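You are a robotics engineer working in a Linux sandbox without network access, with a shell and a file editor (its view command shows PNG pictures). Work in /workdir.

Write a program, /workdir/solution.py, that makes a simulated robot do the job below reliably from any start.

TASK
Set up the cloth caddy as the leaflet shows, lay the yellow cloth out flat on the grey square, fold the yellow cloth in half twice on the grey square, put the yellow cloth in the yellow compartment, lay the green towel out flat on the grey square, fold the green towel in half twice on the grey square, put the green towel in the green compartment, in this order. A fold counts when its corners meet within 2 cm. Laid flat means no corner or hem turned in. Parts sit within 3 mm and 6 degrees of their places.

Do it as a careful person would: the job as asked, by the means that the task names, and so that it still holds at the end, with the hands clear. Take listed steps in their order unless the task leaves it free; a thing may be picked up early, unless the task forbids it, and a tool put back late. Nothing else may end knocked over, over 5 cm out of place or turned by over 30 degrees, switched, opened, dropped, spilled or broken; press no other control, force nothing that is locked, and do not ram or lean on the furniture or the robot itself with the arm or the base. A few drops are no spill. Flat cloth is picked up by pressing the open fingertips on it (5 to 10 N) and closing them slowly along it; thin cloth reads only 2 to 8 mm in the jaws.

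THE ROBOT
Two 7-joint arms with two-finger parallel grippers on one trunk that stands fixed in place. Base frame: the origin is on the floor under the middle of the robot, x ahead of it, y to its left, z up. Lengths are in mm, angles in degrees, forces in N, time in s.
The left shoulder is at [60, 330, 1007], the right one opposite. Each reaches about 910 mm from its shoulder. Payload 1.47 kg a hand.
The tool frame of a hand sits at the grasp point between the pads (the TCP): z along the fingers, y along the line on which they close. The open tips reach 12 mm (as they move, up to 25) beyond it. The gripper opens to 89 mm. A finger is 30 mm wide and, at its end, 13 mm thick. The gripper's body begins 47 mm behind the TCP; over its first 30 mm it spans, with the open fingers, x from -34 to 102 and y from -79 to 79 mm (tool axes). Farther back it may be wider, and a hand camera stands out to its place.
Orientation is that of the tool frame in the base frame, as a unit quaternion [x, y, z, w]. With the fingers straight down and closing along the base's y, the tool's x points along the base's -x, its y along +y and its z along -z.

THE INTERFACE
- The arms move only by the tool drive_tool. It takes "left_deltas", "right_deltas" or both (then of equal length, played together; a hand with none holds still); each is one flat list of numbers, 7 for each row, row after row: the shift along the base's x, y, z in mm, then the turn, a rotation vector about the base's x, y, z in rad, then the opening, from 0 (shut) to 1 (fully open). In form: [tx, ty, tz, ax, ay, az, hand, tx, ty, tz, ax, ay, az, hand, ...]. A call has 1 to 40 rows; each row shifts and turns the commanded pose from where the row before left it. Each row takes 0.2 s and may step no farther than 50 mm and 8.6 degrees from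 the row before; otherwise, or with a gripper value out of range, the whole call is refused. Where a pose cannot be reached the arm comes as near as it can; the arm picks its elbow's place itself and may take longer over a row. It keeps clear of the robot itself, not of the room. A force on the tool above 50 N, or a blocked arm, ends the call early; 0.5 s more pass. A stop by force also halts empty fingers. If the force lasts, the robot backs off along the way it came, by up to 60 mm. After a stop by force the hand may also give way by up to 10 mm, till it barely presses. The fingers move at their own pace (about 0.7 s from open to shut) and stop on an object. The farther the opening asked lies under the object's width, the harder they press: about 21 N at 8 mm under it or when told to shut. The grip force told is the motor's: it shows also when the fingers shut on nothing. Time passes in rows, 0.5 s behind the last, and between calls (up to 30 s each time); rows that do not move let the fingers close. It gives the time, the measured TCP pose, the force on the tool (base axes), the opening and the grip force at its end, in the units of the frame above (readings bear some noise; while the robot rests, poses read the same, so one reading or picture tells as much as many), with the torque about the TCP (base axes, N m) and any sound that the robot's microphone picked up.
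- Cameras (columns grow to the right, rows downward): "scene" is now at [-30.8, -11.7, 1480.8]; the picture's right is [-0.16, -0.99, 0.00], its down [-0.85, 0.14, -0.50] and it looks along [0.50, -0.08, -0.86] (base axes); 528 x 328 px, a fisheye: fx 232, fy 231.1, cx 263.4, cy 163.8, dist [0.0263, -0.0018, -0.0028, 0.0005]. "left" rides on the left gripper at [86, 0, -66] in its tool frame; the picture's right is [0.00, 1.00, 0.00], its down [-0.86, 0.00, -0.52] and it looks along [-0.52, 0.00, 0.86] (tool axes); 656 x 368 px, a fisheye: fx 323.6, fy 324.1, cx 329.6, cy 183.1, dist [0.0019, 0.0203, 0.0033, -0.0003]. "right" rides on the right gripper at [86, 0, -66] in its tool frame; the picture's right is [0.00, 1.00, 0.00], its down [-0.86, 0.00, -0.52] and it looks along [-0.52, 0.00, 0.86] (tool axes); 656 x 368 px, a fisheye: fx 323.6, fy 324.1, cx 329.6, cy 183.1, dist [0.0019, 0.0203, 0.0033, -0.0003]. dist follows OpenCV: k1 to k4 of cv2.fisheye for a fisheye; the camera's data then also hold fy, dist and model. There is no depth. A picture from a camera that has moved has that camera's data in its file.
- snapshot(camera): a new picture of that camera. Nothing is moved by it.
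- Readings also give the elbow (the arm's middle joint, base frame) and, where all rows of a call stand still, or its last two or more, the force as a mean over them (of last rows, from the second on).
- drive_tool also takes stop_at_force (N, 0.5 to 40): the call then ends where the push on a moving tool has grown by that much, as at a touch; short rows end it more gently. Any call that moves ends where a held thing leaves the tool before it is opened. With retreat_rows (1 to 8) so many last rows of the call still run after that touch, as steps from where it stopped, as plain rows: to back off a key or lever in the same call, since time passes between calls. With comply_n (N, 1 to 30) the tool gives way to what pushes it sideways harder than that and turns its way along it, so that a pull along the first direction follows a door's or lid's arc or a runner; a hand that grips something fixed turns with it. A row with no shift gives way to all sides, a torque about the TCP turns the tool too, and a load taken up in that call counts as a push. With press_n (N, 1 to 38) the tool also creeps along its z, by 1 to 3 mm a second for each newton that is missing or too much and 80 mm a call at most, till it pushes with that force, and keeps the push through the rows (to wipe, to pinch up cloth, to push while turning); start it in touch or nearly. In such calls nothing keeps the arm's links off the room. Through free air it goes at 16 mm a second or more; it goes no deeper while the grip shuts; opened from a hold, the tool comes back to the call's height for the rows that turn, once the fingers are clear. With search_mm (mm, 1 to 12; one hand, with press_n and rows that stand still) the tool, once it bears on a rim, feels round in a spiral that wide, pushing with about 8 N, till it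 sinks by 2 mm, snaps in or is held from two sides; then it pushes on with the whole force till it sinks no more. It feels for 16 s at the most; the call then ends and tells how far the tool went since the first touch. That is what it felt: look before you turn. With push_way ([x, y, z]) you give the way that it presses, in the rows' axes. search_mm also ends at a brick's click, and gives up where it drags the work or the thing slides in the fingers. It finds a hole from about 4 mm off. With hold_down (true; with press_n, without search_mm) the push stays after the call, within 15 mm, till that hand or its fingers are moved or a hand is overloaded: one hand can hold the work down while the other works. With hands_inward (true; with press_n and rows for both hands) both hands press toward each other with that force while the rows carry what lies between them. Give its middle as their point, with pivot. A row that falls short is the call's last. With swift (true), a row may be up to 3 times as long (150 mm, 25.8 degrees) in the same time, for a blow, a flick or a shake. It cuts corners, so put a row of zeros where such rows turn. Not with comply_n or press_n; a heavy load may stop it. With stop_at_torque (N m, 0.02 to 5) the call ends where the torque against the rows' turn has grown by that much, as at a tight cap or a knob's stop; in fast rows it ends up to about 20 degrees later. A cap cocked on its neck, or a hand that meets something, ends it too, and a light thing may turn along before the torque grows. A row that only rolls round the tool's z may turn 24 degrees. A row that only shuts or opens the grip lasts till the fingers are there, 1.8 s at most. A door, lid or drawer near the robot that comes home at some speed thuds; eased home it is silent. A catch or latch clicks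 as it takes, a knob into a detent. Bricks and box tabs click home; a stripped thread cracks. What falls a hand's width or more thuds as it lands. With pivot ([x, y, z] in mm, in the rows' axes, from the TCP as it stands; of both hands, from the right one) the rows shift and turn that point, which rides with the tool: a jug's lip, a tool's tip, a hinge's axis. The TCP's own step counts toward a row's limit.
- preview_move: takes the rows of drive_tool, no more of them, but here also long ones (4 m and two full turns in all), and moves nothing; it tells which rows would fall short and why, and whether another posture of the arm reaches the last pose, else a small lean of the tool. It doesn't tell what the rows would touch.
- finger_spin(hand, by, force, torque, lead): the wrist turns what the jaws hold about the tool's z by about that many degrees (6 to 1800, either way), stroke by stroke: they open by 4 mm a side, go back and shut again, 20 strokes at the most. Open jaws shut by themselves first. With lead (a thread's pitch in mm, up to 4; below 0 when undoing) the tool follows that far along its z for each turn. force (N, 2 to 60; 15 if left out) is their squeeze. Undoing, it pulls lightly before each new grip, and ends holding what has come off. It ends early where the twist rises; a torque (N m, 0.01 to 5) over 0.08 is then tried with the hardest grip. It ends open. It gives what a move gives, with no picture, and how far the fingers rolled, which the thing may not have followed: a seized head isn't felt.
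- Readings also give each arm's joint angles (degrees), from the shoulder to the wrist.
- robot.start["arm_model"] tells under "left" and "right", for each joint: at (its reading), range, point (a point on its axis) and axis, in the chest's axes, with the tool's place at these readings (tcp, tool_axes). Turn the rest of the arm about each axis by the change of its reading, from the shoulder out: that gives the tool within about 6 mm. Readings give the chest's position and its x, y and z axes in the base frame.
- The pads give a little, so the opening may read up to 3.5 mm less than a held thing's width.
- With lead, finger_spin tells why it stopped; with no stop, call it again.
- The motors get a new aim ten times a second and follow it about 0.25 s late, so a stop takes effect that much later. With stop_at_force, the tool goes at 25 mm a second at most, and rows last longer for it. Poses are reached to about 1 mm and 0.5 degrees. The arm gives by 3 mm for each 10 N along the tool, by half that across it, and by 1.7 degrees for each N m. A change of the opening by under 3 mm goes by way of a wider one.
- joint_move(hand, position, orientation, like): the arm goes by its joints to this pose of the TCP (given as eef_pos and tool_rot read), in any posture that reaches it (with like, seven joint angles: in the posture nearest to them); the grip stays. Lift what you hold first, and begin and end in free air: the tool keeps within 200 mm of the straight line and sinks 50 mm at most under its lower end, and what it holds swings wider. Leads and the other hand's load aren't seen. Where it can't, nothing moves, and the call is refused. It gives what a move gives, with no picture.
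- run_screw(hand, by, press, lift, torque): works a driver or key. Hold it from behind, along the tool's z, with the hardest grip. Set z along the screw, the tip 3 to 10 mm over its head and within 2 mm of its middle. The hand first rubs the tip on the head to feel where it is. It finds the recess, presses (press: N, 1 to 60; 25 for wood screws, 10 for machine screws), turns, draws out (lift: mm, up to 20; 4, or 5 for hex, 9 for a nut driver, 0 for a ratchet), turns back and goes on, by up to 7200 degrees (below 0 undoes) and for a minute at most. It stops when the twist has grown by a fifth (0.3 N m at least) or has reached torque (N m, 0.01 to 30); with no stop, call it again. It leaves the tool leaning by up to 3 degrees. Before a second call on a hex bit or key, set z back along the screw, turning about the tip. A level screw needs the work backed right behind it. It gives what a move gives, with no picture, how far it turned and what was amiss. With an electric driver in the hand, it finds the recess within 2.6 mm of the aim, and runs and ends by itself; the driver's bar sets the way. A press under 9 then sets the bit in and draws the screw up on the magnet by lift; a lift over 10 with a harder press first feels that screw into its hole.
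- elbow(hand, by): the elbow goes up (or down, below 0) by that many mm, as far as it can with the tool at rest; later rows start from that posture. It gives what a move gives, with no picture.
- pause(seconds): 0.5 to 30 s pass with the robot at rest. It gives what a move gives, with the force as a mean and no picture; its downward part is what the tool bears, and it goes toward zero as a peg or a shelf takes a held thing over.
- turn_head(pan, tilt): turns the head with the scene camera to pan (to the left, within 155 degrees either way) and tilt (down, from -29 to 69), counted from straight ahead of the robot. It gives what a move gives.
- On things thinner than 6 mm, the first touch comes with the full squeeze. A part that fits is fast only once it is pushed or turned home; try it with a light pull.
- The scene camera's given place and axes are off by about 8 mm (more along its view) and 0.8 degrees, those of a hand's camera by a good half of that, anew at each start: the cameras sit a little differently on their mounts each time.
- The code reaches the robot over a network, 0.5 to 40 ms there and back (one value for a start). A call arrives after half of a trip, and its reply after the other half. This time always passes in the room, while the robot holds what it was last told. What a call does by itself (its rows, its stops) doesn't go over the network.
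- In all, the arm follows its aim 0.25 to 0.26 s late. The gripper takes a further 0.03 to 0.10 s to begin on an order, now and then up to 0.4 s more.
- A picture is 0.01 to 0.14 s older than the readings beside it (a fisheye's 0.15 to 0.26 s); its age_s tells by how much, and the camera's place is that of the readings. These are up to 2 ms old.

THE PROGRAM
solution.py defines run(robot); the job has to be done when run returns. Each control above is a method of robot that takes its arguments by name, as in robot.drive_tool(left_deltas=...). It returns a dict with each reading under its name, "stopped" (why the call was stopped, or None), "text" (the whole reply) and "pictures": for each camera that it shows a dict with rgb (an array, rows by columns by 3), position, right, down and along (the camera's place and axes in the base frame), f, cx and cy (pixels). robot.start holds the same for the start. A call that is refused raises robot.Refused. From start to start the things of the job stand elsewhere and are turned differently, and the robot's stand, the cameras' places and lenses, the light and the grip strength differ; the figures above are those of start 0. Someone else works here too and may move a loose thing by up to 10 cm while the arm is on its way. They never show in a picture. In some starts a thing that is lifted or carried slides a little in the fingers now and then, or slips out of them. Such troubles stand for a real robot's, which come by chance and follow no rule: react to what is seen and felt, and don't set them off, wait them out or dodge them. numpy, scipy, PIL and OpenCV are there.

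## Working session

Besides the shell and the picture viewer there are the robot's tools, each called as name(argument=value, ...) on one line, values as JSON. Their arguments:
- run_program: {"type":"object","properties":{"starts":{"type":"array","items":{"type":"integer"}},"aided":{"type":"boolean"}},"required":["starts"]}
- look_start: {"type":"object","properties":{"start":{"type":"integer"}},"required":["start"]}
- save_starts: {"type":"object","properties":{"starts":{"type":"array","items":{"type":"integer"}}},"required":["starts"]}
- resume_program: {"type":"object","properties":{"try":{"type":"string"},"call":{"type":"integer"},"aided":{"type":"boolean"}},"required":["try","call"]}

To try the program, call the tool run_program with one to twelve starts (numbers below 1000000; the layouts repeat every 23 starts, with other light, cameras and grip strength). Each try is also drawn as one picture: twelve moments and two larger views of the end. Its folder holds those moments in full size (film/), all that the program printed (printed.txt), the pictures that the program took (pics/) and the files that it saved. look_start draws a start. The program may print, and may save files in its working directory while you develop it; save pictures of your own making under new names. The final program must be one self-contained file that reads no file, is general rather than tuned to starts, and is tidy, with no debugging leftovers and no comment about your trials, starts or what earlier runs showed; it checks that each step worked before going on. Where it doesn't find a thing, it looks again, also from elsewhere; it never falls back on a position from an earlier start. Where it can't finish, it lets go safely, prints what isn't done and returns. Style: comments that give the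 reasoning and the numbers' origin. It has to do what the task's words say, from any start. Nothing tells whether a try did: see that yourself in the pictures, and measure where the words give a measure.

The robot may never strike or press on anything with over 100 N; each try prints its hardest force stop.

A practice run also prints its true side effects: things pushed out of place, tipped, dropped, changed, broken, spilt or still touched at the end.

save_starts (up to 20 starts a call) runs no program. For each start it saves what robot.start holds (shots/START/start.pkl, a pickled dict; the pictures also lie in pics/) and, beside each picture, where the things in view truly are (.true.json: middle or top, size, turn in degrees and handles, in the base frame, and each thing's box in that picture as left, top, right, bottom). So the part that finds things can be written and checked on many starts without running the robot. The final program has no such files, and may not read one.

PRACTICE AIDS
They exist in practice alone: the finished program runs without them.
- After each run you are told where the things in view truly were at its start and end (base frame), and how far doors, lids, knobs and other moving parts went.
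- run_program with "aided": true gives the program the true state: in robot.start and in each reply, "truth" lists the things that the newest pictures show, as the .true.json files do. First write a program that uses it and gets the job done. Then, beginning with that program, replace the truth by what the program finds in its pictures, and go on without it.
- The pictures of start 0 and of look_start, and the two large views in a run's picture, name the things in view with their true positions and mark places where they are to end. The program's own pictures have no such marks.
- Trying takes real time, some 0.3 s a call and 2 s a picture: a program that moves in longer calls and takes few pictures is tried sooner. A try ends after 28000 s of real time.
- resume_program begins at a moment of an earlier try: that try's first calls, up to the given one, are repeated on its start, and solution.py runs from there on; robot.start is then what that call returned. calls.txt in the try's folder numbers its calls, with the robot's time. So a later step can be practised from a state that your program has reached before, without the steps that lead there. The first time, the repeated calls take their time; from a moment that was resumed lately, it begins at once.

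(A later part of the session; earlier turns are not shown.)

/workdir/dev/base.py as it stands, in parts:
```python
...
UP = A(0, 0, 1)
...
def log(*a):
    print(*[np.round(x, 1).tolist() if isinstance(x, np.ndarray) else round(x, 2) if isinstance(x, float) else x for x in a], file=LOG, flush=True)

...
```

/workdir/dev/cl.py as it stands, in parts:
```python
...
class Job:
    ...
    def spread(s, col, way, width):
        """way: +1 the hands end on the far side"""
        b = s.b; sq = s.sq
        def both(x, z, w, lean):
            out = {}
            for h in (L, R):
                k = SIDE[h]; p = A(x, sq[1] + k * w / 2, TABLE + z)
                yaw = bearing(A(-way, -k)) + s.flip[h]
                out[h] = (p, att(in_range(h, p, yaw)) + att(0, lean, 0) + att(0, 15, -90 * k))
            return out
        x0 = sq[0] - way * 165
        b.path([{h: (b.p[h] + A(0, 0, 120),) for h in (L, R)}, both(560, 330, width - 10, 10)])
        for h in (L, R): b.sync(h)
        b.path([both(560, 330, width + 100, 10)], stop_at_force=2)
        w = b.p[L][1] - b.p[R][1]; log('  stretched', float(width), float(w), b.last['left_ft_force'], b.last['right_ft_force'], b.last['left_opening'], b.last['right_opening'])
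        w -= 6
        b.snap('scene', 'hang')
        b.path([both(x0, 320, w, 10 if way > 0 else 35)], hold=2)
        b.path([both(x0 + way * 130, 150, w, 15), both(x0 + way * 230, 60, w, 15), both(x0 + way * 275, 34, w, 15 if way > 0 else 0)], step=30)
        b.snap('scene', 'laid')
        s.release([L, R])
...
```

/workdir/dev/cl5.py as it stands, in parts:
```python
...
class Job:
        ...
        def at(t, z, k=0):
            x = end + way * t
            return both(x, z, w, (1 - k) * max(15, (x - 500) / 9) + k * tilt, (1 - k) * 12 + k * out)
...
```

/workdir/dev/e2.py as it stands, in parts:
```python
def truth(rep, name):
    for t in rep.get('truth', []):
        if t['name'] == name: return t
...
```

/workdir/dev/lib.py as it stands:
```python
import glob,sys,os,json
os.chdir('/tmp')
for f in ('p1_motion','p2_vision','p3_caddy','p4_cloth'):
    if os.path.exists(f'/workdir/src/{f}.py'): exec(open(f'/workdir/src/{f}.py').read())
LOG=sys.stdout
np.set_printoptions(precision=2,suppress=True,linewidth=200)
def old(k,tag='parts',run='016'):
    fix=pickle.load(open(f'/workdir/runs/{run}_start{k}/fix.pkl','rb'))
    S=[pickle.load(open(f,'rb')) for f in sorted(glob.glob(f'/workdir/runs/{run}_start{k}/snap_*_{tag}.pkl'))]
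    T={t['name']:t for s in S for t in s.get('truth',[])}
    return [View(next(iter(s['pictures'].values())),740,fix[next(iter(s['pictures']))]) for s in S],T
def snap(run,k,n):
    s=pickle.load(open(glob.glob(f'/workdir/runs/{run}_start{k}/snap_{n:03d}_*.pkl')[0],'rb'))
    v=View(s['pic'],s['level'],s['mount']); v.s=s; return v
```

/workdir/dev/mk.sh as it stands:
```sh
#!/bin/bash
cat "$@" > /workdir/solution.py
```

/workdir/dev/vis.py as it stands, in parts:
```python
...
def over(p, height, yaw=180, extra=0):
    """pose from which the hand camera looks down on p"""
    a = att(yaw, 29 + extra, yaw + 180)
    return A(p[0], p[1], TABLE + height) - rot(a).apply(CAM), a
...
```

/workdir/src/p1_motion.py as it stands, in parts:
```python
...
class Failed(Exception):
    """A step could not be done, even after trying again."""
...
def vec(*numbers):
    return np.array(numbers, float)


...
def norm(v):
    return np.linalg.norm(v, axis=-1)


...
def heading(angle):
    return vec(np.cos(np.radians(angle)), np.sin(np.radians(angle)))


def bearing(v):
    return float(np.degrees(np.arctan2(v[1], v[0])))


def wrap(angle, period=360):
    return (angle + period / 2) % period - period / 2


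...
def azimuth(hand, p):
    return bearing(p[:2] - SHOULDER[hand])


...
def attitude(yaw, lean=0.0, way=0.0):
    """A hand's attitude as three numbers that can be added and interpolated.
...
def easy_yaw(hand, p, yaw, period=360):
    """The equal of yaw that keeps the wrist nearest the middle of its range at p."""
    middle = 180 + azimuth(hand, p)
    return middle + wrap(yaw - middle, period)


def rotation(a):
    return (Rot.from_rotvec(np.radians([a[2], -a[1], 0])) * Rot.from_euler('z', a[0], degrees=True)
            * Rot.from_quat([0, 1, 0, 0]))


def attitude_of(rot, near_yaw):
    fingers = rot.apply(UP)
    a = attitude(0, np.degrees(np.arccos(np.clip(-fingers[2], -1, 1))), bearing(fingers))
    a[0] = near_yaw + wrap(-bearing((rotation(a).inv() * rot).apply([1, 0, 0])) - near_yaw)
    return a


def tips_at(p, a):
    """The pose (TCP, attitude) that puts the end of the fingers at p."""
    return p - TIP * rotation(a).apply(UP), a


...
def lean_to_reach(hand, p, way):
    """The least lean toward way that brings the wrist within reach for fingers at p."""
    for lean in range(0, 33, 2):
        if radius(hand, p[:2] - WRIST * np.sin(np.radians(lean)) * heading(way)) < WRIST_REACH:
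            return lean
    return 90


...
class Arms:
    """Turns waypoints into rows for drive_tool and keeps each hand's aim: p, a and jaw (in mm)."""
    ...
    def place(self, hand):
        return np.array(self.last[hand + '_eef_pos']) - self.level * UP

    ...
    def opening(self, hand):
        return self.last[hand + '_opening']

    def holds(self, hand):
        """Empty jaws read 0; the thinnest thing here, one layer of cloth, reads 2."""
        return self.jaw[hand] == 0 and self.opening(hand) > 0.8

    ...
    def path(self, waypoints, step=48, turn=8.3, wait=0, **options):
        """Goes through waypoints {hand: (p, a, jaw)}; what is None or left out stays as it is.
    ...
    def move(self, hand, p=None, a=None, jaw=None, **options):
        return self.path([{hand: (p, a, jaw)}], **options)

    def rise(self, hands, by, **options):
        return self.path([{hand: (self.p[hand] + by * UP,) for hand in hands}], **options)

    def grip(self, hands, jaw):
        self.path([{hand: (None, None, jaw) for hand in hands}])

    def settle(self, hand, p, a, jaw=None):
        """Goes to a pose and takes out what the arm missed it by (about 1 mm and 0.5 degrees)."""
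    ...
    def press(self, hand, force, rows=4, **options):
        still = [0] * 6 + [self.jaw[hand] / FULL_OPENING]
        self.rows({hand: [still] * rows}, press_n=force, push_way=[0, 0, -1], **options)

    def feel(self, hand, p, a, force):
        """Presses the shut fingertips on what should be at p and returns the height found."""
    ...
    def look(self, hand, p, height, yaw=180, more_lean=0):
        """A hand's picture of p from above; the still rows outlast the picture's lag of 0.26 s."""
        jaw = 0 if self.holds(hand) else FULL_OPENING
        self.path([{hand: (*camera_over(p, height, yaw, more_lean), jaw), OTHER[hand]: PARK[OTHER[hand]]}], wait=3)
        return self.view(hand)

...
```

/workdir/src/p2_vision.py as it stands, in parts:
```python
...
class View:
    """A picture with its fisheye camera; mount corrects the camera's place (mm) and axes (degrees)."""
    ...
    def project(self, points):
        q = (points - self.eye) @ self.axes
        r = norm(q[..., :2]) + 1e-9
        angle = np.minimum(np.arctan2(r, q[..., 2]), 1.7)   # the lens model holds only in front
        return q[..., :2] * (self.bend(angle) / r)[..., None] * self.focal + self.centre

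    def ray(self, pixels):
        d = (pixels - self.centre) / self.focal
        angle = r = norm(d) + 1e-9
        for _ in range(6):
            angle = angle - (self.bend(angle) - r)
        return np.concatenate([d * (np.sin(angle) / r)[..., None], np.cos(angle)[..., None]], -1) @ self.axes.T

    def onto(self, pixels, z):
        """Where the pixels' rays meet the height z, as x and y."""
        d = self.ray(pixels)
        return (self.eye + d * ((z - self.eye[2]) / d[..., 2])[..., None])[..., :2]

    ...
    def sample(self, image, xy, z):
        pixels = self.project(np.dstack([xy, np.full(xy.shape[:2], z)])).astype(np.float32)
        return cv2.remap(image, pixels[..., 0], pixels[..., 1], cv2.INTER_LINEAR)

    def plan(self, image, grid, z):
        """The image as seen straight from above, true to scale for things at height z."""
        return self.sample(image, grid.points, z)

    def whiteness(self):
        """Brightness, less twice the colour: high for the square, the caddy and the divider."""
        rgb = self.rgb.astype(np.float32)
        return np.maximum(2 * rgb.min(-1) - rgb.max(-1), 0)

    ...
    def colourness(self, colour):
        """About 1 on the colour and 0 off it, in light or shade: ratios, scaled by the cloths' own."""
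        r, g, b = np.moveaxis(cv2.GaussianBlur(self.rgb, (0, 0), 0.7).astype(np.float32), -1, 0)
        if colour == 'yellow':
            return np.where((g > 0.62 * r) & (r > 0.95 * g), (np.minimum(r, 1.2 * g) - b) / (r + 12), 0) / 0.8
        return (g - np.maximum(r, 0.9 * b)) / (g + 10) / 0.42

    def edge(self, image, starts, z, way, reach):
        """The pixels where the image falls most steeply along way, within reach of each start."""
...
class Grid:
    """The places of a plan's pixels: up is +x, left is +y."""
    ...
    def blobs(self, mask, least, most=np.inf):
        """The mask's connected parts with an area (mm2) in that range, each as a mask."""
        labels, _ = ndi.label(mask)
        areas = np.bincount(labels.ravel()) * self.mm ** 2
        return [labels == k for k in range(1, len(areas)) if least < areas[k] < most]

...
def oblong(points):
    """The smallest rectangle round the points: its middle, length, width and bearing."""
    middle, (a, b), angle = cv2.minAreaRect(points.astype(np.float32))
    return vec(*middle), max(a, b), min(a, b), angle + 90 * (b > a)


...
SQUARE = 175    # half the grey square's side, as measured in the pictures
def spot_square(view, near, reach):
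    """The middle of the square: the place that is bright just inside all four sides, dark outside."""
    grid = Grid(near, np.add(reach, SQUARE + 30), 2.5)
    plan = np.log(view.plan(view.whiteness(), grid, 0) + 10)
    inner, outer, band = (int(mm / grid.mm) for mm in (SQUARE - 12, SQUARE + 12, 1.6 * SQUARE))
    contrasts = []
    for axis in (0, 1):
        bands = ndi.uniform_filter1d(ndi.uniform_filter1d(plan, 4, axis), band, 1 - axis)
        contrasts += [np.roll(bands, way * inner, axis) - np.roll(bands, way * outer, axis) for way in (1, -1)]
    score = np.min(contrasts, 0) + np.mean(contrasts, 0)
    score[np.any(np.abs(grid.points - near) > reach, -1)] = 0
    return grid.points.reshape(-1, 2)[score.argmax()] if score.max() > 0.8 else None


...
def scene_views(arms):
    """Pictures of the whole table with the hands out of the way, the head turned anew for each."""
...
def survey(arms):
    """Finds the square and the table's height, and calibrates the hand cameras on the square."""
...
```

```bash
cd /workdir/src; sed -i 's/for mm in (SQUARE - 12, SQUARE + 12, 1.6 \* SQUARE))/for mm in (SQUARE - 7, SQUARE + 8, 1.6 * SQUARE))/' p2_vision.py
cat > p3_caddy.py <<'E'


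# ---------------------------------------------------------------- the caddy and its parts

# Sizes measured in calibrated pictures. The caddy's own x runs from its yellow to its green end.
END = {'yellow': -1, 'green': 1}
FLOOR, WALL = 4, 45
PATCH_AT, PATCH_HALF = 93.3, (79, 78)       # the compartments' coloured floors
SOCKET_AT, SOCKET_TOP = (70, -107), 30      # the sockets are on the outside of one long wall
DIVIDER_LONG, DIVIDER_HIGH = 178, 50
REST_FLOOR = 5                              # the divider stands this high in its slotted rest
HEAD_RADIUS, HEAD_LONG, STEM_RADIUS, PEG_LONG = 11, 26, 5, 42


class Caddy:
    def __init__(self, centre, turn):
        self.centre, self.turn = centre, turn

    def point(self, x, y):
        return self.centre + x * heading(self.turn) + y * heading(self.turn + 90)

    def compartment(self, colour):
        return self.point(END[colour] * PATCH_AT, 0)

    def socket(self, colour):
        return self.point(END[colour] * SOCKET_AT[0], SOCKET_AT[1])

    def covers(self, xy, margin=0):
        """Whether xy lies within the outer walls, which measure 376 by 188."""
        d = xy - self.centre
        return (np.abs(d @ heading(self.turn)) < 188 + margin) & (np.abs(d @ heading(self.turn + 90)) < 94 + margin)


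def spot_caddy(view, near, reach):
    """A yellow and a green patch side by side, at the distance of the caddy's floors."""
    grid = Grid(near, reach, 2.5)
    found = [[grid.middle(blob) for blob in grid.blobs(view.plan(view.colourness(colour), grid, FLOOR) > 0.5, 9000, 36000)]
             for colour in END]
    pairs = [(abs(norm(green - yellow) - 2 * PATCH_AT), yellow, green) for yellow in found[0] for green in found[1]]
    for off, yellow, green in sorted(pairs, key=lambda pair: pair[0]):
        # Between the floors runs a light strip; between two heaps of cloth there is dark table.
        strip = view.sample(view.whiteness(), np.linspace(yellow, green, 60)[None], FLOOR)
        if off < 30 and strip.max() > 0.45 * np.percentile(view.whiteness(), 90):
            return Caddy((yellow + green) / 2, bearing(green - yellow))
    return None


def fit_caddy(view, caddy):
    """Places the caddy by the eight edges of its coloured floors."""
    x = np.r_[caddy.centre, caddy.turn]
    for reach in (14, 4):
        edges = []
        for colour in END:
            for side in (0, 90, 180, 270):
                out, half = heading(x[2] + side), PATCH_HALF[side // 90 % 2]
                starts = Caddy(x[:2], x[2]).compartment(colour) + out * half
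                starts = starts + np.linspace(-68, 68, 18)[:, None] * heading(x[2] + side + 90)
                edges.append((colour, side, half, view.onto(view.edge(view.chroma(colour), starts, FLOOR, out, reach), FLOOR)))
        # The fourth unknown, a scale, takes up what the camera's height is off by.
        fit = least_squares(lambda x: np.concatenate([
            (x[:2] + (points - x[:2]) * x[3] - Caddy(x[:2], x[2]).compartment(colour)) @ heading(x[2] + side) - half
            for colour, side, half, points in edges]), np.r_[x, 1], loss='cauchy', f_scale=reach / 8)
        x = fit.x[:3]
    log('caddy', np.round(fit.x, 3).tolist(), np.median(np.abs(fit.fun)), len(fit.fun))  #D
    return Caddy(x[:2], x[2]) if len(fit.fun) > 40 and np.median(np.abs(fit.fun)) < 1 else None


def find_caddy(arms, known=None):
    """Measures the caddy from above its middle, where its walls hide none of its floor."""
    def guesses():
        yield known
        for scene in scene_views(arms):
            yield spot_caddy(scene, vec(620, 0), (330, 800))

    for caddy in guesses():
        for _ in range(3 if caddy else 0):
            view = arms.look(R, caddy.centre, 300, easy_yaw(R, caddy.centre, caddy.turn + 270))
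            caddy = spot_caddy(view, caddy.centre, 330)
            caddy = caddy and fit_caddy(view, caddy)
            if caddy is None:
                break
            if norm(caddy.centre - view.eye[:2]) < 30:
                return caddy
    raise Failed('the caddy was not found')


def search_views(arms, caddy):
    """Pictures of the table round the caddy, first of the side on which its parts are laid out."""
    for x, y, yaw in ((0, -230, 90), (80, -230, 180), (-110, -230, 180), (0, -60, 90), (-40, -400, 120), (0, 200, 200)):
        p = caddy.centre + (x, y)
        yield arms.look(R, p, 340, easy_yaw(R, p, yaw))


def spot_divider(view, caddy):
    """The middle and bearing of the divider's top edge, and the width of what shows of it."""
    top = REST_FLOOR + DIVIDER_HIGH
    grid = Grid(view.eye, (view.eye[2] - top) * 0.9, 0.5)
    white = view.plan(view.whiteness(), grid, top)
    table = np.percentile(white[white > 0], 25)
    # An edge lies halfway between the table and the brightest spot near it.
    mask = (white > 1.8 * table) & (white > (table + ndi.maximum_filter(white, 13)) / 2)
    for blob in grid.blobs(mask, 400, 9000):
        middle, length, width, angle = oblong(grid.points[blob])
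        if abs(length - DIVIDER_LONG) < 12 and width < 45 and not caddy.covers(middle, 15):
            log('divider', middle, length, width, angle)  #D
            return middle, angle, width
    return None


def find_divider(arms, caddy):
    """Looks from where only the top edge shows, in the attitude in which the hand will grip."""
    for view in search_views(arms, caddy):
        found = spot_divider(view, caddy)
        for _ in range(4):
            if found is None:
                break
            middle, yaw = found[0], easy_yaw(R, found[0], found[1], 180)
            found = spot_divider(arms.look(R, middle, 250, yaw), caddy)
            if found and found[2] < 7 and norm(found[0] - middle) < 6:
                return found[0], easy_yaw(R, found[0], found[1], 180)
    raise Failed('the divider was not found standing in its rest')


def divider_seated(arms, caddy):
    """Pushes the divider home near both ends and checks the height of its top there."""
    heights = [arms.feel(R, at(caddy.point(0, y), FLOOR + DIVIDER_HIGH), attitude(180 + caddy.turn), 10) for y in (50, -50)]
    return np.abs(np.subtract(heights, FLOOR + DIVIDER_HIGH)).max() < 3


def set_divider(arms, caddy):
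    for _ in range(3):
        middle, yaw = find_divider(arms, caddy)
        # The fingers keep the lean of the look, so the camera's errors are the same here as over
        # the caddy. Their ends go 24 below the top edge, which keeps them above the rest.
        def hold(p, bottom, yaw):
            return tips_at(at(p, bottom + DIVIDER_HIGH - 24), attitude(yaw, CAMERA_LEAN, yaw + 180))

        arms.settle(R, *hold(middle, REST_FLOOR + 40, yaw), 30)
        if arms.move(R, *hold(middle, REST_FLOOR, yaw), stop_at_force=4):
            arms.grip([R], 0)
        log('  grip', arms.opening(R), arms.last['right_ft_force'], arms.last['right_wrist_torque'], arms.place(R) - arms.p[R])  #D
        if not arms.holds(R):
            arms.rise([R], 80)
            continue
        arms.rise([R], 20, step=5)
        arms.rise([R], 80)
        arms.view(R)  #D
        log('  lifted', arms.opening(R), arms.last['right_ft_force'], arms.last['right_wrist_torque'])  #D
        caddy = find_caddy(arms, caddy)
        yaw = easy_yaw(R, caddy.centre, caddy.turn + 270)
        arms.settle(R, *hold(caddy.centre, WALL + 5, yaw))
        log('  above', arms.opening(R), arms.last['right_ft_force'], arms.last['right_wrist_torque'])  #D
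        if arms.move(R, *hold(caddy.centre, WALL - 8, yaw), step=1, stop_at_force=2):
            arms.move(R, *hold(caddy.centre, FLOOR - 2, yaw), step=4, stop_at_force=5)
        log('  down', arms.place(R) - hold(caddy.centre, FLOOR, yaw)[0], arms.last['right_ft_force'], arms.last['right_wrist_torque'])  #D
        arms.press(R, 10, search_mm=4)
        log('  pressed', arms.place(R) - hold(caddy.centre, FLOOR, yaw)[0], arms.last['right_ft_force'], arms.last['right_wrist_torque'], arms.last['text'][:300])  #D
        arms.grip([R], 24)
        arms.rise([R], 60)
        if divider_seated(arms, caddy):
            return caddy
    raise Failed('the divider is not in its slots')


def peg_outlines(view, colour):
    """The outlines (pixels) of all patches of that colour that are about as large as a peg."""
    chroma = view.chroma(colour)
    labels, _ = ndi.label(view.colourness(colour) > 0.5)
    for k, box in enumerate(ndi.find_objects(labels), 1):
        corner = np.array([box[1].start, box[0].start]) - 4
        end = np.array([box[1].stop, box[0].stop]) + 4
        if corner.min() < 0 or end[0] > labels.shape[1] or end[1] > labels.shape[0] or not 16 < (end - corner).max() < 170:
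            continue
        # Enlarged four times and cut halfway up each edge, for a fraction of a pixel.
        part = np.s_[corner[1]:end[1], corner[0]:end[0]]
        near = ndi.binary_dilation(labels[part] == k, iterations=2)
        large = cv2.resize(chroma[part] * near, None, fx=4, fy=4, interpolation=cv2.INTER_CUBIC)
        mask = (large > ndi.maximum_filter(large, 17) / 2) & (large > large.max() / 5)
        line = max(cv2.findContours(mask.astype(np.uint8), cv2.RETR_EXTERNAL, cv2.CHAIN_APPROX_NONE)[0], key=len)
        yield (line[::max(1, len(line) // 50), 0] + 0.5) / 4 - 0.5 + corner


def fit_peg(view, pixels, pose, start):
    """Fits pose(x) = (middle of the head's top, axis toward the stem) so that the outline's rays graze the peg."""
    rays = view.ray(pixels)

    def misses(x):
        top, axis = pose(x)
        depths = (rays @ (top + PEG_LONG / 2 * axis - view.eye))[:, None] + np.arange(-26, 26.1, 0.5)
        q = view.eye + depths[..., None] * rays[:, None] - top
        along = q @ axis
        across = norm(q - along[..., None] * axis)
        gaps = []
        for thick, long in ((HEAD_RADIUS, HEAD_LONG), (STEM_RADIUS, PEG_LONG)):
            u, w = across - thick, np.maximum(-along, along - long)
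            gaps.append(np.minimum(np.maximum(u, w), 0) + np.hypot(np.maximum(u, 0), np.maximum(w, 0)))
        return np.min(gaps, (0, 2))

    fit = least_squares(misses, start, loss='soft_l1', f_scale=0.5, diff_step=None, max_nfev=25)
    return (np.abs(fit.fun).mean(), *pose(fit.x))


def spot_peg(view, colour, caddy):
    """The peg as (top, axis), standing or lying, whichever explains an outline best."""
    fits = []
    for pixels in peg_outlines(view, colour):
        p = view.onto(pixels.mean(0), 20)
        area = cv2.contourArea(view.onto(pixels, 20).astype(np.float32))
        if not 200 < area < 1700 or norm(p - view.eye[:2]) > 1.1 * view.eye[2]:
            continue
        tops = [PEG_LONG] + [SOCKET_TOP + HEAD_LONG] * bool(norm(p - caddy.socket(colour)) < 35)
        fits += [fit_peg(view, pixels, lambda x: (at(x, z), -UP), view.onto(pixels.mean(0), z - 13)) for z in tops]
        z = HEAD_RADIUS + FLOOR * caddy.covers(p)
        p, _, _, angle = oblong(view.onto(pixels, z))
        fits += [fit_peg(view, pixels, lambda x: (at(x, z), at(heading(x[2]), 0)), np.r_[p - 20 * heading(way), way])
                 for way in angle + np.arange(0, 360, 90)]
    if not fits:
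        return None
    miss, top, axis = min(fits, key=lambda fit: fit[0])
    log('peg', colour, miss, top, axis, [round(f[0], 2) for f in fits])  #D
    return (top, axis) if miss < 1.2 else None


def upright(axis):
    return axis[2] < -0.5


def find_peg(arms, colour, caddy, known=None):
    """Looks at the peg from close above until a picture confirms the one before."""
    def guesses():
        yield known
        for view in search_views(arms, caddy):
            yield spot_peg(view, colour, caddy)

    for peg in guesses():
        for _ in range(3 if peg else 0):
            middle = peg[0] + HEAD_LONG / 2 * peg[1]
            peg = spot_peg(arms.look(R, middle, 210, easy_yaw(R, middle, 180 + azimuth(R, middle))), colour, caddy)
            if peg is None:
                break
            if norm(peg[0][:2] + HEAD_LONG / 2 * peg[1][:2] - middle[:2]) < 15:
                return peg
    raise Failed(f'the {colour} peg was not found')


def grip_peg(arms, p, a):
    """Comes down with the ends of the fingers to p, grips and lifts. True if the head is in the jaws."""
    arms.path([{R: (*tips_at(at(p, 80), a), 38)}])
    arms.settle(R, *tips_at(p + 32 * UP, a))
    if arms.move(R, *tips_at(p, a), stop_at_force=4):
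        arms.grip([R], 0)
    log('  grip', arms.opening(R), arms.last['right_ft_force'], arms.place(R) - arms.p[R])  #D
    if not abs(arms.opening(R) - 2 * HEAD_RADIUS) < 5:
        arms.grip([R], 38)
    arms.rise([R], 90, step=30, wait=3)
    return arms.holds(R)


def peg_in_hand(arms, colour):
    """The held peg's top and axis in the tool frame. The jaws centre it, which leaves three unknowns."""
    view, turned, tcp = arms.view(R), arms.turned(R), arms.place(R)

    def pose(x):
        axis = vec(np.sin(np.radians(x[2])), 0, np.cos(np.radians(x[2])))
        return tcp + turned.apply(vec(x[0], 0, x[1]) - HEAD_LONG / 2 * axis), turned.apply(axis)

    pads = view.project(tcp + 20 * turned.apply(UP))
    fits = [fit_peg(view, pixels, pose, [0, 20, tilt]) for pixels in peg_outlines(view, colour)
            if norm(pixels.mean(0) - pads) < 70 for tilt in (-30, 15, 60)]
    if not fits:
        return None
    miss, top, axis = min(fits, key=lambda fit: fit[0])
    log('  in hand', miss, turned.inv().apply(top + 13 * axis - tcp), np.degrees(np.arcsin(turned.inv().apply(axis)[0])))  #D
    return (turned.inv().apply(top - tcp), turned.inv().apply(axis)) if miss < 1.2 else None


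def lay_peg_on_square(arms, top, axis, square):
    """Takes a lying peg to free ground, stem pointing away, where the hand has room to lean far over."""
    p = top + 17 * axis     # between the head's middle and the peg's, to stay clear of things at either end
    yaw = easy_yaw(R, p, bearing(axis), 180)
    a = attitude(yaw, lean_to_reach(R, p, yaw + 180), yaw + 180)
    low = 3 + 15 * np.sin(np.radians(norm(a[1:])))     # a finger's lower corner, 15 from its middle, stays 3 high
    if not grip_peg(arms, at(p, top[2] - HEAD_RADIUS + low), a):
        return None
    goal = square + (50, -40)
    way = azimuth(R, goal) + 180 * (heading(yaw) @ axis[:2] > 0) - 180
    new = easy_yaw(R, goal, way + 180 * (heading(yaw) @ axis[:2] <= 0) + 180 * (heading(yaw) @ axis[:2] <= 0) * 0)
    return None
E
python3 - <<'E'
s=open('/workdir/src/p3_caddy.py').read()
i=s.index("    goal = square + (50, -40)")
s=s[:i]+'''    # Of the two ways round, one would wind the wrist to its stop; a peg turned 50 degrees off serves too.
    goal = square + (40, -40)
    way = min((azimuth(R, goal) + off for off in (0, 50, -50)),
              key=lambda way: max(abs(wrap(yaw + way - bearing(axis) - 180 - azimuth(R, goal))), 131))
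    turn = easy_yaw(R, goal, yaw + way - bearing(axis)) - yaw
    a = attitude(yaw + turn, norm(a[1:]), yaw + turn + 180)
    if arms.path([{R: tips_at(at(goal, 100), a)}, {R: tips_at(at(goal, low + 12), a)}]):
        arms.move(R, *tips_at(at(goal, low - 3), a), step=2, stop_at_force=2)
    arms.grip([R], 38)
    arms.rise([R], 60)
    return at(goal - 17 * heading(way), HEAD_RADIUS), at(heading(way), 0)


def insert_peg(arms, held, caddy, colour):
    """Lowers the held peg's stem into its socket. True if it went in."""
    top, axis = held
    # The fingers close along the wall and lean toward it, just so far that the peg hangs plumb.
    tilt = np.degrees(np.arctan2(axis[0], axis[2]))
    socket = caddy.socket(colour)
    a = attitude(easy_yaw(R, socket, caddy.turn + (90 if tilt > 0 else 270)), abs(tilt), caddy.turn + 90)

    def stem_at(z):
        return at(socket, z + PEG_LONG) - rotation(a).apply(top), a

    arms.path([{R: (at(arms.p[R], max(arms.p[R][2], 150)),)}, {R: stem_at(SOCKET_TOP + 70)}])
    if not (arms.holds(R) and arms.settle(R, *stem_at(SOCKET_TOP + 5))):
        return False
    arms.view(R)  #D
    arms.move(R, *stem_at(SOCKET_TOP - 8), step=1, stop_at_force=3)
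    log('  down', arms.place(R) - stem_at(SOCKET_TOP)[0], arms.last['right_ft_force'], arms.last['right_wrist_torque'])  #D
    if arms.last['stopped']:
        arms.press(R, 9, search_mm=4)
        log('  searched', arms.place(R) - stem_at(SOCKET_TOP)[0], arms.last['right_ft_force'], arms.last['text'][:300])  #D
    return arms.p[R][2] < stem_at(SOCKET_TOP - 6)[0][2]


def set_peg(arms, colour, caddy, square):
    peg = None
    for _ in range(7):
        top, axis = peg = find_peg(arms, colour, caddy, peg)
        seat = at(caddy.socket(colour), SOCKET_TOP + HEAD_LONG)
        if upright(axis) and norm(top[:2] - seat[:2]) < 4:
            if abs(arms.feel(R, seat, attitude(180 + caddy.turn), 12) - seat[2]) < 3:
                return caddy
            continue
        if upright(axis):
            # Leaning as in the look. The ends of the fingers come just below the head's middle and a
            # little back, which will keep their corners off the caddy's wall and the socket.
            yaw = 180 + azimuth(R, top)
            gripped = grip_peg(arms, top - 14 * UP + at(heading(yaw), 0), attitude(yaw, CAMERA_LEAN, yaw + 180))
        elif np.abs(top[:2] - square).max() < SQUARE - 60 and abs(wrap(bearing(axis) - azimuth(R, top))) < 70:
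            # Setting it up takes a quarter turn, split 58 here and 32 at the socket, where the camera
            # will be on the lower side and must clear the table.
            a = attitude(easy_yaw(R, top, bearing(axis) + 180), 58, bearing(axis))
            gripped = grip_peg(arms, at(top + 14 * axis, 15), a)
        else:
            peg = lay_peg_on_square(arms, top, axis, square)
            continue
        for _ in range(3 if gripped else 0):
            held = peg_in_hand(arms, colour)
            if held is None or insert_peg(arms, held, caddy, colour):
                break
            arms.rise([R], 70)
            if not arms.holds(R):
                break
            caddy = find_caddy(arms, caddy)
            arms.look(R, caddy.point(0, -200), 250)
        arms.grip([R], 34)
        arms.rise([R], 70)
        peg = seat, -UP
    raise Failed(f'the {colour} peg is not in its socket')
'''
open('/workdir/src/p3_caddy.py','w').write(s)
E
cat > ../dev/t5.py <<'E'
exec(open('/workdir/dev/lib.py').read())
import time
for k in range(12):
    V,T=old(k,'scene'); sq=vec(*T['grey square']['top'][:2]); s=spot_square(V[0],vec(600,0),(250,450))
    c0=spot_caddy(V[0],vec(620,0),(330,800))
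    v=old(k,'cal')[0][1]; v=View(v.picture,740,np.zeros(6)); s2=spot_square(v,s,50)
    V,T=old(k); c=spot_caddy(V[0],c0.centre,330); print('=====',k,s-sq,s2-sq,c0.centre-sq,c.centre-sq); c=fit_caddy(V[0],c)
    print(T['divider']['centre'],T['divider']['yaw'])
    for v in V[2:4]: spot_divider(v,c) or print('no divider')
    for col in END:
        t=T[col+' marker peg']; print(t['centre'],t['tilt'])
        for v in V[2],V[4]:
            t0=time.time(); spot_peg(v,col,c) or print('no peg')
    print(time.time()-t0)
E
python3 ../dev/t5.py
```

```text
Traceback (most recent call last):
  File "/workdir/src/../dev/t5.py", line 6, in <module>
    v=old(k,'cal')[0][1]; v=View(v.picture,740,np.zeros(6)); s2=spot_square(v,s,50)
                                                                ~~~~~~~~~~~^^^^^^^^
  File "<string>", line 112, in spot_square
  File "<string>", line 81, in __init__
TypeError: 'NoneType' object is not subscriptable
```

```bash
cd /workdir/src; cat > ../dev/t6.py <<'E'
exec(open('/workdir/dev/lib.py').read())
def sp(view, near, reach, d):
    grid = Grid(near, np.add(reach, SQUARE + 30), 2.5)
    plan = np.log(view.plan(view.whiteness(), grid, 0) + 10)
    inner, outer, band = (int(mm / grid.mm) for mm in (SQUARE - d, SQUARE + d, 1.6 * SQUARE))
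    contrasts = []
    for axis in (0, 1):
        bands = ndi.uniform_filter1d(ndi.uniform_filter1d(plan, 4, axis), band, 1 - axis)
        contrasts += [np.roll(bands, way * inner, axis) - np.roll(bands, way * outer, axis) for way in (1, -1)]
    score = np.min(contrasts, 0) + np.mean(contrasts, 0)
    score[np.any(np.abs(grid.points - near) > reach, -1)] = 0
    p=grid.points.reshape(-1, 2)[score.argmax()]; m=score.max(); score[norm(grid.points-p)<80]=0
    return p,m,score.max()
ims=[]
for k in range(12):
    V,T=old(k,'scene'); sq=vec(*T['grey square']['top'][:2])
    v=old(k,'cal')[0][1]; v=View(v.picture,740,np.zeros(6))
    print(k,*[f'{p-sq} {m:.2f} {m2:.2f} |' for p,m,m2 in [sp(V[0],vec(600,0),(250,450),d) for d in (8,12,16)]+[sp(v,sq,50,d) for d in (8,12)]])
    if k in (0,7,9): ims.append(V[0].plan(V[0].rgb,Grid(sq,(300,600),2),0)[...,::-1])
cv2.imwrite('/workdir/dev/t.png',np.hstack(ims))
E
python3 ../dev/t6.py
```

```text
0 [27.5 -2.5] 0.67 0.43 | [27.5  0. ] 0.91 0.45 | [27.5  5. ] 1.53 0.50 | [ 2.5 -7.5] 1.56 0.00 | [  2.5 -10. ] 1.68 0.00 |
1 [-12.5   0. ] 1.68 0.65 | [-12.5  -2.5] 1.81 0.73 | [-7.5 -2.5] 1.82 0.81 | [ 0.  -2.5] 1.64 0.00 | [ 0.  -2.5] 1.77 0.00 |
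2 [17.5 20. ] 0.94 0.41 | [17.5 17.5] 1.25 0.40 | [20.  17.5] 1.75 0.47 | [2.5 0. ] 1.53 0.00 | [2.5 0. ] 1.79 0.00 |
3 [-17.5 -10. ] 1.70 0.49 | [-15. -10.] 1.85 0.51 | [-15.   -7.5] 1.99 0.54 | [ 2.5 -2.5] 1.58 0.00 | [5. 0.] 1.62 0.00 |
4 [  5. -10.] 1.41 0.46 | [  7.5 -10. ] 1.70 0.54 | [  7.5 -12.5] 1.93 0.65 | [0. 0.] 0.83 0.00 | [0. 0.] 1.17 0.00 |
5 [-5.  0.] 1.78 0.61 | [-5.  0.] 1.93 0.71 | [-2.5  0. ] 1.97 0.79 | [-5.   2.5] 1.65 0.00 | [-5.  0.] 1.68 0.00 |
6 [-7.5  0. ] 1.71 0.40 | [-7.5  0. ] 1.96 0.42 | [-5.  0.] 2.11 0.47 | [ 5. -5.] 1.68 0.00 | [ 5.  -7.5] 1.78 0.00 |
7 [25. 10.] 1.24 0.44 | [25.  12.5] 1.54 0.48 | [25. 15.] 1.90 0.58 | [ 5.  -2.5] 1.60 0.00 | [5. 0.] 1.76 0.00 |
8 [15.  -7.5] 1.11 0.47 | [ 15. -10.] 1.46 0.50 | [ 15. -10.] 1.90 0.51 | [ 5.  -2.5] 1.72 0.00 | [ 5.  -2.5] 1.83 0.00 |
9 [35.  -2.5] 1.39 0.83 | [35.  -2.5] 1.73 0.89 | [35.  -2.5] 2.00 0.95 | [-2.5 -7.5] 1.53 0.00 | [-2.5 -7.5] 1.67 0.00 |
10 [-17.5   7.5] 1.61 0.48 | [-17.5  10. ] 1.75 0.50 | [-15.   12.5] 1.91 0.54 | [0. 5.] 1.70 0.00 | [0. 5.] 1.81 0.00 |
11 [ 2.5 -5. ] 1.46 0.38 | [ 2.5 -5. ] 1.81 0.46 | [ 2.5 -7.5] 2.05 0.57 | [ 2.5 10. ] 1.67 0.00 | [ 5.  12.5] 1.82 0.39 |
```

View /workdir/dev/t.png

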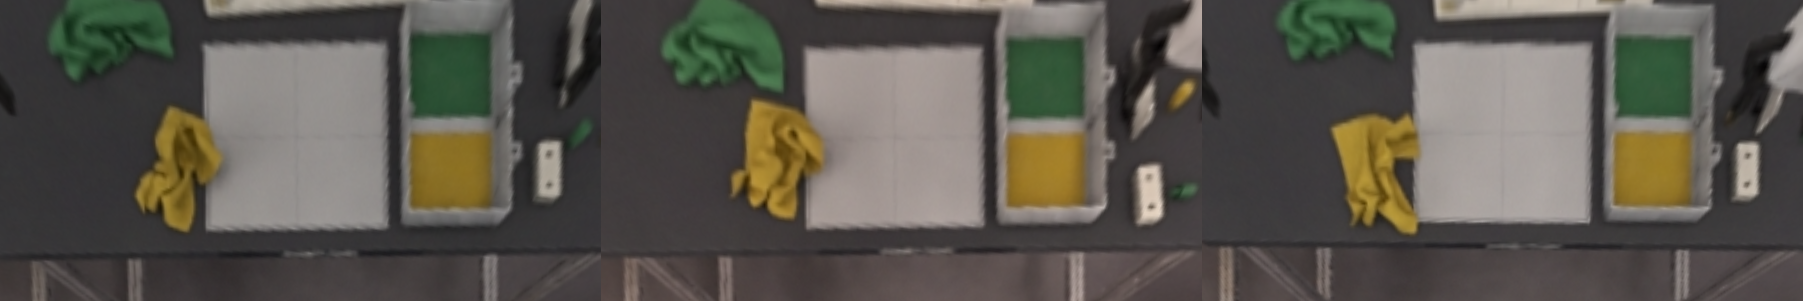

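```bash
cd /workdir/src; python3 - <<'E'
s=open('p2_vision.py').read()
s=s.replace("""    inner, outer, band = (int(mm / grid.mm) for mm in (SQUARE - 7, SQUARE + 8, 1.6 * SQUARE))
""","""    slack = view.eye[2] / 40    # an uncalibrated camera's errors grow with its distance
    inner, outer, band = (int(mm / grid.mm) for mm in (SQUARE - slack, SQUARE + slack, 1.6 * SQUARE))
""").replace("score.max() > 0.8 else","score.max() > 0.6 else")
open('p2_vision.py','w').write(s)
E
python3 ../dev/t5.py
```

```text
===== 0 [27.5  5. ] [  2.5 -10. ] [  51.5  -299.33] [  15.02 -295.62]
caddy [620.133, -300.539, 0.062, 1.0] 0.12 143
[739.0, -521.0, 770.0] -7.0
divider [733.2, -520.2] 186.02 4.75 173.7
divider [738.5, -522.5] 178.85 4.58 173.52
[590.0, -596.0, 761.0] 0
peg yellow 0.25 [590.2, -595.5, 42.0] [-0.0, -0.0, -1.0] [np.float64(0.25), np.float64(1.06), np.float64(2.23), np.float64(1.06), np.float64(2.31)]
peg yellow 0.21 [589.4, -596.7, 42.0] [-0.0, -0.0, -1.0] [np.float64(0.21), np.float64(0.69), np.float64(2.96), np.float64(0.76), np.float64(3.0)]
[582.0, -530.0, 761.0] 0
peg green 0.46 [581.9, -530.2, 42.0] [-0.0, -0.0, -1.0] [np.float64(0.46), np.float64(1.5), np.float64(1.62), np.float64(1.53), np.float64(1.71)]
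peg green 0.22 [581.1, -531.1, 42.0] [-0.0, -0.0, -1.0] [np.float64(0.22), np.float64(1.13), np.float64(2.21), np.float64(1.12), np.float64(2.3)]
0.3301222324371338
===== 1 [-7.5  2.5] [ 0.  -2.5] [   7.13 -295.64] [  13.48 -294.33]
caddy [618.753, -399.67, 0.046, 1.001] 0.09 144
[724.0, -602.0, 770.0] -1.0
divider [719.3, -600.8] 186.53 4.7 179.34
divider [720.9, -602.3] 176.54 4.44 179.39
[625.0, -657.0, 761.0] 0
peg yellow 0.23 [624.3, -656.2, 42.0] [-0.0, -0.0, -1.0] [np.float64(0.23), np.float64(1.24), np.float64(1.95), np.float64(1.24), np.float64(1.89)]
no peg
[431.0, -628.0, 761.0] 0
peg green 0.35 [430.2, -627.6, 42.0] [-0.0, -0.0, -1.0] [np.float64(0.35), np.float64(0.78), np.float64(2.74), np.float64(0.76), np.float64(2.79)]
peg green 0.21 [429.9, -628.5, 42.0] [-0.0, -0.0, -1.0] [np.float64(0.21), np.float64(0.84), np.float64(2.8), np.float64(0.88), np.float64(2.8)]
0.3975207805633545
===== 2 [20.  17.5] [2.5 0. ] [  43.64 -285.63] [  14.29 -294.4 ]
caddy [619.509, -349.47, 0.084, 1.001] 0.17 142
[714.0, -561.0, 770.0] 34.0
divider [709.7, -556.1] 179.45 15.38 34.42
divider [712.7, -561.2] 178.77 4.45 34.47
[417.0, -567.0, 761.0] 0
peg yellow 0.19 [417.4, -565.8, 42.0] [-0.0, -0.0, -1.0] [np.float64(0.19), np.float64(0.7), np.float64(2.81), np.float64(0.7), np.float64(2.82)]
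peg yellow 0.15 [417.2, -566.2, 42.0] [-0.0, -0.0, -1.0] [np.float64(0.15), np.float64(0.83), np.float64(2.91), np.float64(0.83), np.float64(2.84)]
[548.0, -619.0, 751.0] 90
peg green 0.34 [535.2, -634.6, 11.0] [0.6, 0.8, 0.0] [np.float64(2.9), np.float64(0.34), np.float64(4.77), np.float64(2.16), np.float64(0.34)]
peg green 0.31 [535.1, -634.9, 11.0] [0.6, 0.8, 0.0] [np.float64(3.74), np.float64(0.31), np.float64(5.01), np.float64(2.44), np.float64(0.31)]
0.5087156295776367
===== 3 [-15.  -5.] [5. 0.] [   0.89 -299.16] [  14.62 -295.41]
caddy [619.529, -350.206, 0.026, 1.001] 0.11 144
[739.0, -569.0, 770.0] -24.0
divider [733.3, -570.3] 187.71 11.86 155.87
divider [737.7, -570.1] 178.65 4.69 155.78
[510.0, -583.0, 761.0] 0
peg yellow 0.23 [509.5, -582.8, 42.0] [-0.0, -0.0, -1.0] [np.float64(0.23), np.float64(1.19), np.float64(1.96), np.float64(1.15), np.float64(2.03)]
peg yellow 0.16 [509.1, -583.9, 42.0] [-0.0, -0.0, -1.0] [np.float64(0.16), np.float64(1.51), np.float64(1.62), np.float64(1.43), np.float64(1.62)]
[438.0, -555.0, 761.0] 0
peg green 0.32 [437.4, -554.8, 42.0] [-0.0, -0.0, -1.0] [np.float64(0.32), np.float64(0.9), np.float64(2.52), np.float64(0.88), np.float64(2.51)]
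peg green 0.21 [437.3, -556.0, 42.0] [-0.0, -0.0, -1.0] [np.float64(0.21), np.float64(0.89), np.float64(2.56), np.float64(0.93), np.float64(2.6)]
0.4170806407928467
===== 4 [ 10. -10.] [0. 0.] [  23.32 -308.78] [  14.68 -294.97]
caddy [619.936, -349.905, 0.061, 1.0] 0.19 142
[729.0, -552.0, 770.0] -1.0
divider [725.3, -551.5] 187.51 4.86 179.5
divider [727.9, -553.4] 180.02 4.54 179.42
[555.0, -589.0, 761.0] 0
peg yellow 0.25 [555.2, -588.8, 42.0] [-0.0, -0.0, -1.0] [np.float64(0.25), np.float64(1.55), np.float64(1.62), np.float64(1.55), np.float64(1.62)]
peg yellow 0.14 [554.4, -589.9, 42.0] [-0.0, -0.0, -1.0] [np.float64(0.14), np.float64(1.27), np.float64(1.84), np.float64(1.23), np.float64(1.87)]
[453.0, -551.0, 761.0] 0
peg green 0.44 [452.5, -550.0, 42.0] [-0.0, -0.0, -1.0] [np.float64(0.44), np.float64(0.92), np.float64(2.4), np.float64(0.95), np.float64(2.48)]
peg green 0.25 [451.8, -551.1, 42.0] [-0.0, -0.0, -1.0] [np.float64(0.25), np.float64(1.05), np.float64(2.2), np.float64(1.07), np.float64(2.27)]
0.42739343643188477
===== 5 [0.  2.5] [-5.  0.] [  12.49 -293.39] [  13.82 -294.83]
caddy [619.28, -250.179, 0.061, 1.0] 0.11 140
[776.0, -426.0, 770.0] -3.0
no divider
divider [774.5, -426.4] 178.35 5.14 177.25
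[614.0, -488.0, 751.0] 90
peg yellow 0.38 [616.8, -508.2, 11.0] [-0.2, 1.0, 0.0] [np.float64(3.59), np.float64(0.38), np.float64(0.38), np.float64(2.35), np.float64(0.38)]
peg yellow 0.37 [617.1, -508.6, 11.0] [-0.2, 1.0, 0.0] [np.float64(3.76), np.float64(0.37), np.float64(0.37), np.float64(2.08), np.float64(5.1)]
[729.0, -565.0, 761.0] 0
peg green 0.5 [728.8, -564.4, 42.0] [-0.0, -0.0, -1.0] [np.float64(0.5), np.float64(0.77), np.float64(2.72), np.float64(0.74), np.float64(2.8)]
no peg
0.00751948356628418
===== 6 [-2.5  2.5] [ 5.  -7.5] [  12.06 -294.62] [  14.73 -295.78]
caddy [619.664, -400.213, 0.051, 1.0] 0.13 144
[684.0, -604.0, 770.0] 28.0
divider [682.1, -601.4] 178.5 10.43 28.35
divider [682.8, -604.8] 178.73 4.83 28.45
[536.0, -552.0, 751.0] 90
peg yellow 0.39 [538.4, -531.1, 11.0] [-0.1, -1.0, 0.0] [np.float64(3.84), np.float64(2.34), np.float64(0.39), np.float64(0.39), np.float64(0.39)]
peg yellow 0.36 [537.9, -532.0, 11.0] [-0.1, -1.0, 0.0] [np.float64(2.75), np.float64(2.07), np.float64(4.7), np.float64(0.36), np.float64(4.72)]
[498.0, -684.0, 761.0] 0
peg green 0.31 [498.0, -683.4, 42.0] [-0.0, -0.0, -1.0] [np.float64(0.31), np.float64(1.01), np.float64(2.26), np.float64(1.03), np.float64(2.26)]
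peg green 0.23 [497.3, -684.1, 42.0] [-0.0, -0.0, -1.0] [np.float64(0.23), np.float64(0.95), np.float64(2.52), np.float64(0.96), np.float64(2.49)]
0.42777013778686523
===== 7 [25. 15.] [5. 0.] [  48.72 -286.38] [  14.46 -295.77]
caddy [619.347, -350.128, 0.007, 1.0] 0.14 134
[679.0, -523.0, 770.0] -1.0
divider [678.3, -524.1] 179.99 7.84 179.54
divider [677.9, -524.4] 179.52 4.7 179.45
[655.0, -598.0, 761.0] 0
peg yellow 0.17 [654.6, -598.0, 42.0] [-0.0, -0.0, -1.0] [np.float64(0.17), np.float64(1.16), np.float64(1.97), np.float64(1.16), np.float64(2.0)]
no peg
[485.0, -611.0, 751.0] 90
peg green 0.39 [485.7, -631.7, 11.0] [-0.1, 1.0, 0.0] [np.float64(4.04), np.float64(0.39), np.float64(0.39), np.float64(2.23), np.float64(5.13)]
peg green 0.34 [485.7, -633.0, 11.0] [-0.1, 1.0, 0.0] [np.float64(3.18), np.float64(0.34), np.float64(0.34), np.float64(2.16), np.float64(5.05)]
0.446854829788208
===== 8 [ 15.  -12.5] [ 5.  -2.5] [  32.09 -311.15] [  15.13 -294.89]
caddy [619.969, -349.485, 0.041, 1.003] 0.17 141
[676.0, -542.0, 770.0] -35.0
divider [673.9, -544.3] 178.77 13.17 145.59
divider [676.1, -541.4] 178.77 4.54 145.55
[492.0, -607.0, 761.0] 0
peg yellow 0.18 [492.1, -606.2, 42.0] [-0.0, -0.0, -1.0] [np.float64(0.18), np.float64(1.0), np.float64(2.26), np.float64(1.02), np.float64(2.29)]
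peg yellow 0.11 [491.5, -606.6, 42.0] [-0.0, -0.0, -1.0] [np.float64(0.11), np.float64(1.11), np.float64(2.22), np.float64(1.08), np.float64(2.22)]
[433.0, -541.0, 761.0] 0
peg green 0.44 [433.3, -540.0, 42.0] [-0.0, -0.0, -1.0] [np.float64(0.44), np.float64(0.81), np.float64(2.55), np.float64(0.82), np.float64(2.56)]
peg green 0.3 [433.0, -540.5, 42.0] [-0.0, -0.0, -1.0] [np.float64(0.3), np.float64(0.9), np.float64(2.57), np.float64(0.93), np.float64(2.64)]
0.46925806999206543
===== 9 [37.5  0. ] [-2.5 -7.5] [  51.06 -299.28] [  15.03 -294.9 ]
caddy [620.293, -349.717, -0.01, 0.999] 0.14 144
[689.0, -580.0, 770.0] -16.0
divider [688.1, -579.5] 180.9 4.33 164.05
divider [688.4, -580.1] 178.91 4.26 164.05
[627.0, -502.0, 761.0] 0
peg yellow 0.37 [627.0, -501.4, 42.0] [-0.0, -0.0, -1.0] [np.float64(0.37), np.float64(1.41), np.float64(1.86), np.float64(1.4), np.float64(1.86)]
no peg
[596.0, -656.0, 761.0] 0
peg green 0.45 [596.2, -655.6, 42.0] [-0.0, -0.0, -1.0] [np.float64(0.45), np.float64(1.02), np.float64(2.25), np.float64(1.04), np.float64(2.3)]
peg green 0.39 [596.0, -656.1, 42.0] [-0.0, -0.0, -1.0] [np.float64(0.39), np.float64(0.71), np.float64(3.16), np.float64(0.78), np.float64(3.12)]
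0.2658252716064453
===== 10 [-15.  15.] [0. 5.] [  -1.07 -276.55] [  14.56 -294.99]
caddy [619.744, -349.766, -0.014, 1.003] 0.12 139
[727.0, -517.0, 770.0] 10.0
divider [722.5, -517.4] 186.53 5.42 10.01
divider [726.0, -517.4] 178.22 4.77 9.96
[438.0, -609.0, 761.0] 0
peg yellow 0.17 [438.6, -608.3, 42.0] [-0.0, -0.0, -1.0] [np.float64(0.17), np.float64(0.78), np.float64(2.6), np.float64(0.77), np.float64(2.62)]
peg yellow 0.1 [438.5, -609.1, 42.0] [-0.0, -0.0, -1.0] [np.float64(0.1), np.float64(0.84), np.float64(2.64), np.float64(0.86), np.float64(2.61)]
[572.0, -627.0, 761.0] 0
peg green 0.51 [571.1, -625.8, 42.0] [-0.0, -0.0, -1.0] [np.float64(0.51), np.float64(1.25), np.float64(1.99), np.float64(1.27), np.float64(1.96)]
peg green 0.38 [570.8, -626.5, 42.0] [-0.0, -0.0, -1.0] [np.float64(0.38), np.float64(0.96), np.float64(2.49), np.float64(0.95), np.float64(2.44)]
0.2785615921020508
===== 11 [  5. -10.] [ 5.  12.5] [  26.24 -310.37] [  15.43 -294.4 ]
caddy [620.935, -399.536, -0.003, 0.998] 0.14 141
[693.0, -579.0, 770.0] 14.0
divider [691.8, -578.6] 182.63 4.76 13.63
divider [692.3, -579.7] 179.95 4.61 13.59
[484.0, -670.0, 761.0] 0
peg yellow 0.16 [484.1, -669.4, 42.0] [-0.0, -0.0, -1.0] [np.float64(0.16), np.float64(0.96), np.float64(2.33), np.float64(0.96), np.float64(2.32)]
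peg yellow 0.08 [483.7, -670.5, 42.0] [-0.0, -0.0, -1.0] [np.float64(0.08), np.float64(0.96), np.float64(2.45), np.float64(0.97), np.float64(2.39)]
[580.0, -684.0, 761.0] 0
peg green 0.31 [580.0, -683.5, 42.0] [-0.0, -0.0, -1.0] [np.float64(0.31), np.float64(1.17), np.float64(2.12), np.float64(1.21), np.float64(2.07)]
peg green 0.19 [579.8, -684.6, 42.0] [-0.0, -0.0, -1.0] [np.float64(0.19), np.float64(0.81), np.float64(2.67), np.float64(0.81), np.float64(2.64)]
0.2289896011352539
```

```bash
cd /workdir/src; cat > m_caddy.py <<'E'


def run(robot):
    arms = Arms(robot)
    try:
        square = survey(arms); log('square', square, 't', arms.last['time'])
        caddy = find_caddy(arms)
        caddy = set_divider(arms, caddy); log('DIVIDER done', arms.last['time'])
        for colour in END:
            caddy = set_peg(arms, colour, caddy, square); log('PEG done', colour, arms.last['time'])
    except Failed as e:
        log('FAILED', e); print('FAILED', e)
    arms.look(R, caddy.point(0, -110), 300, 90)
    log([(n, t.get('centre'), t.get('tilt'), t.get('yaw'), t.get('foot_top_z')) for n, t in arms.truth.items() if 'peg' in n or n in ('divider', 'cloth caddy')])
E
../dev/mk.sh p1_motion.py p2_vision.py p3_caddy.py m_caddy.py; cd /tmp; python3 -c "
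exec(open('/workdir/solution.py').read())
for a in ([200,10,-20],[35,-30,5],[330,0,50]):
    print(attitude_of(rotation(vec(*a)),a[0]+20))"
```

```text
[200.  10. -20.]
[ 35. -30.   5.]
[3.300000e+02 3.061617e-15 5.000000e+01]
```

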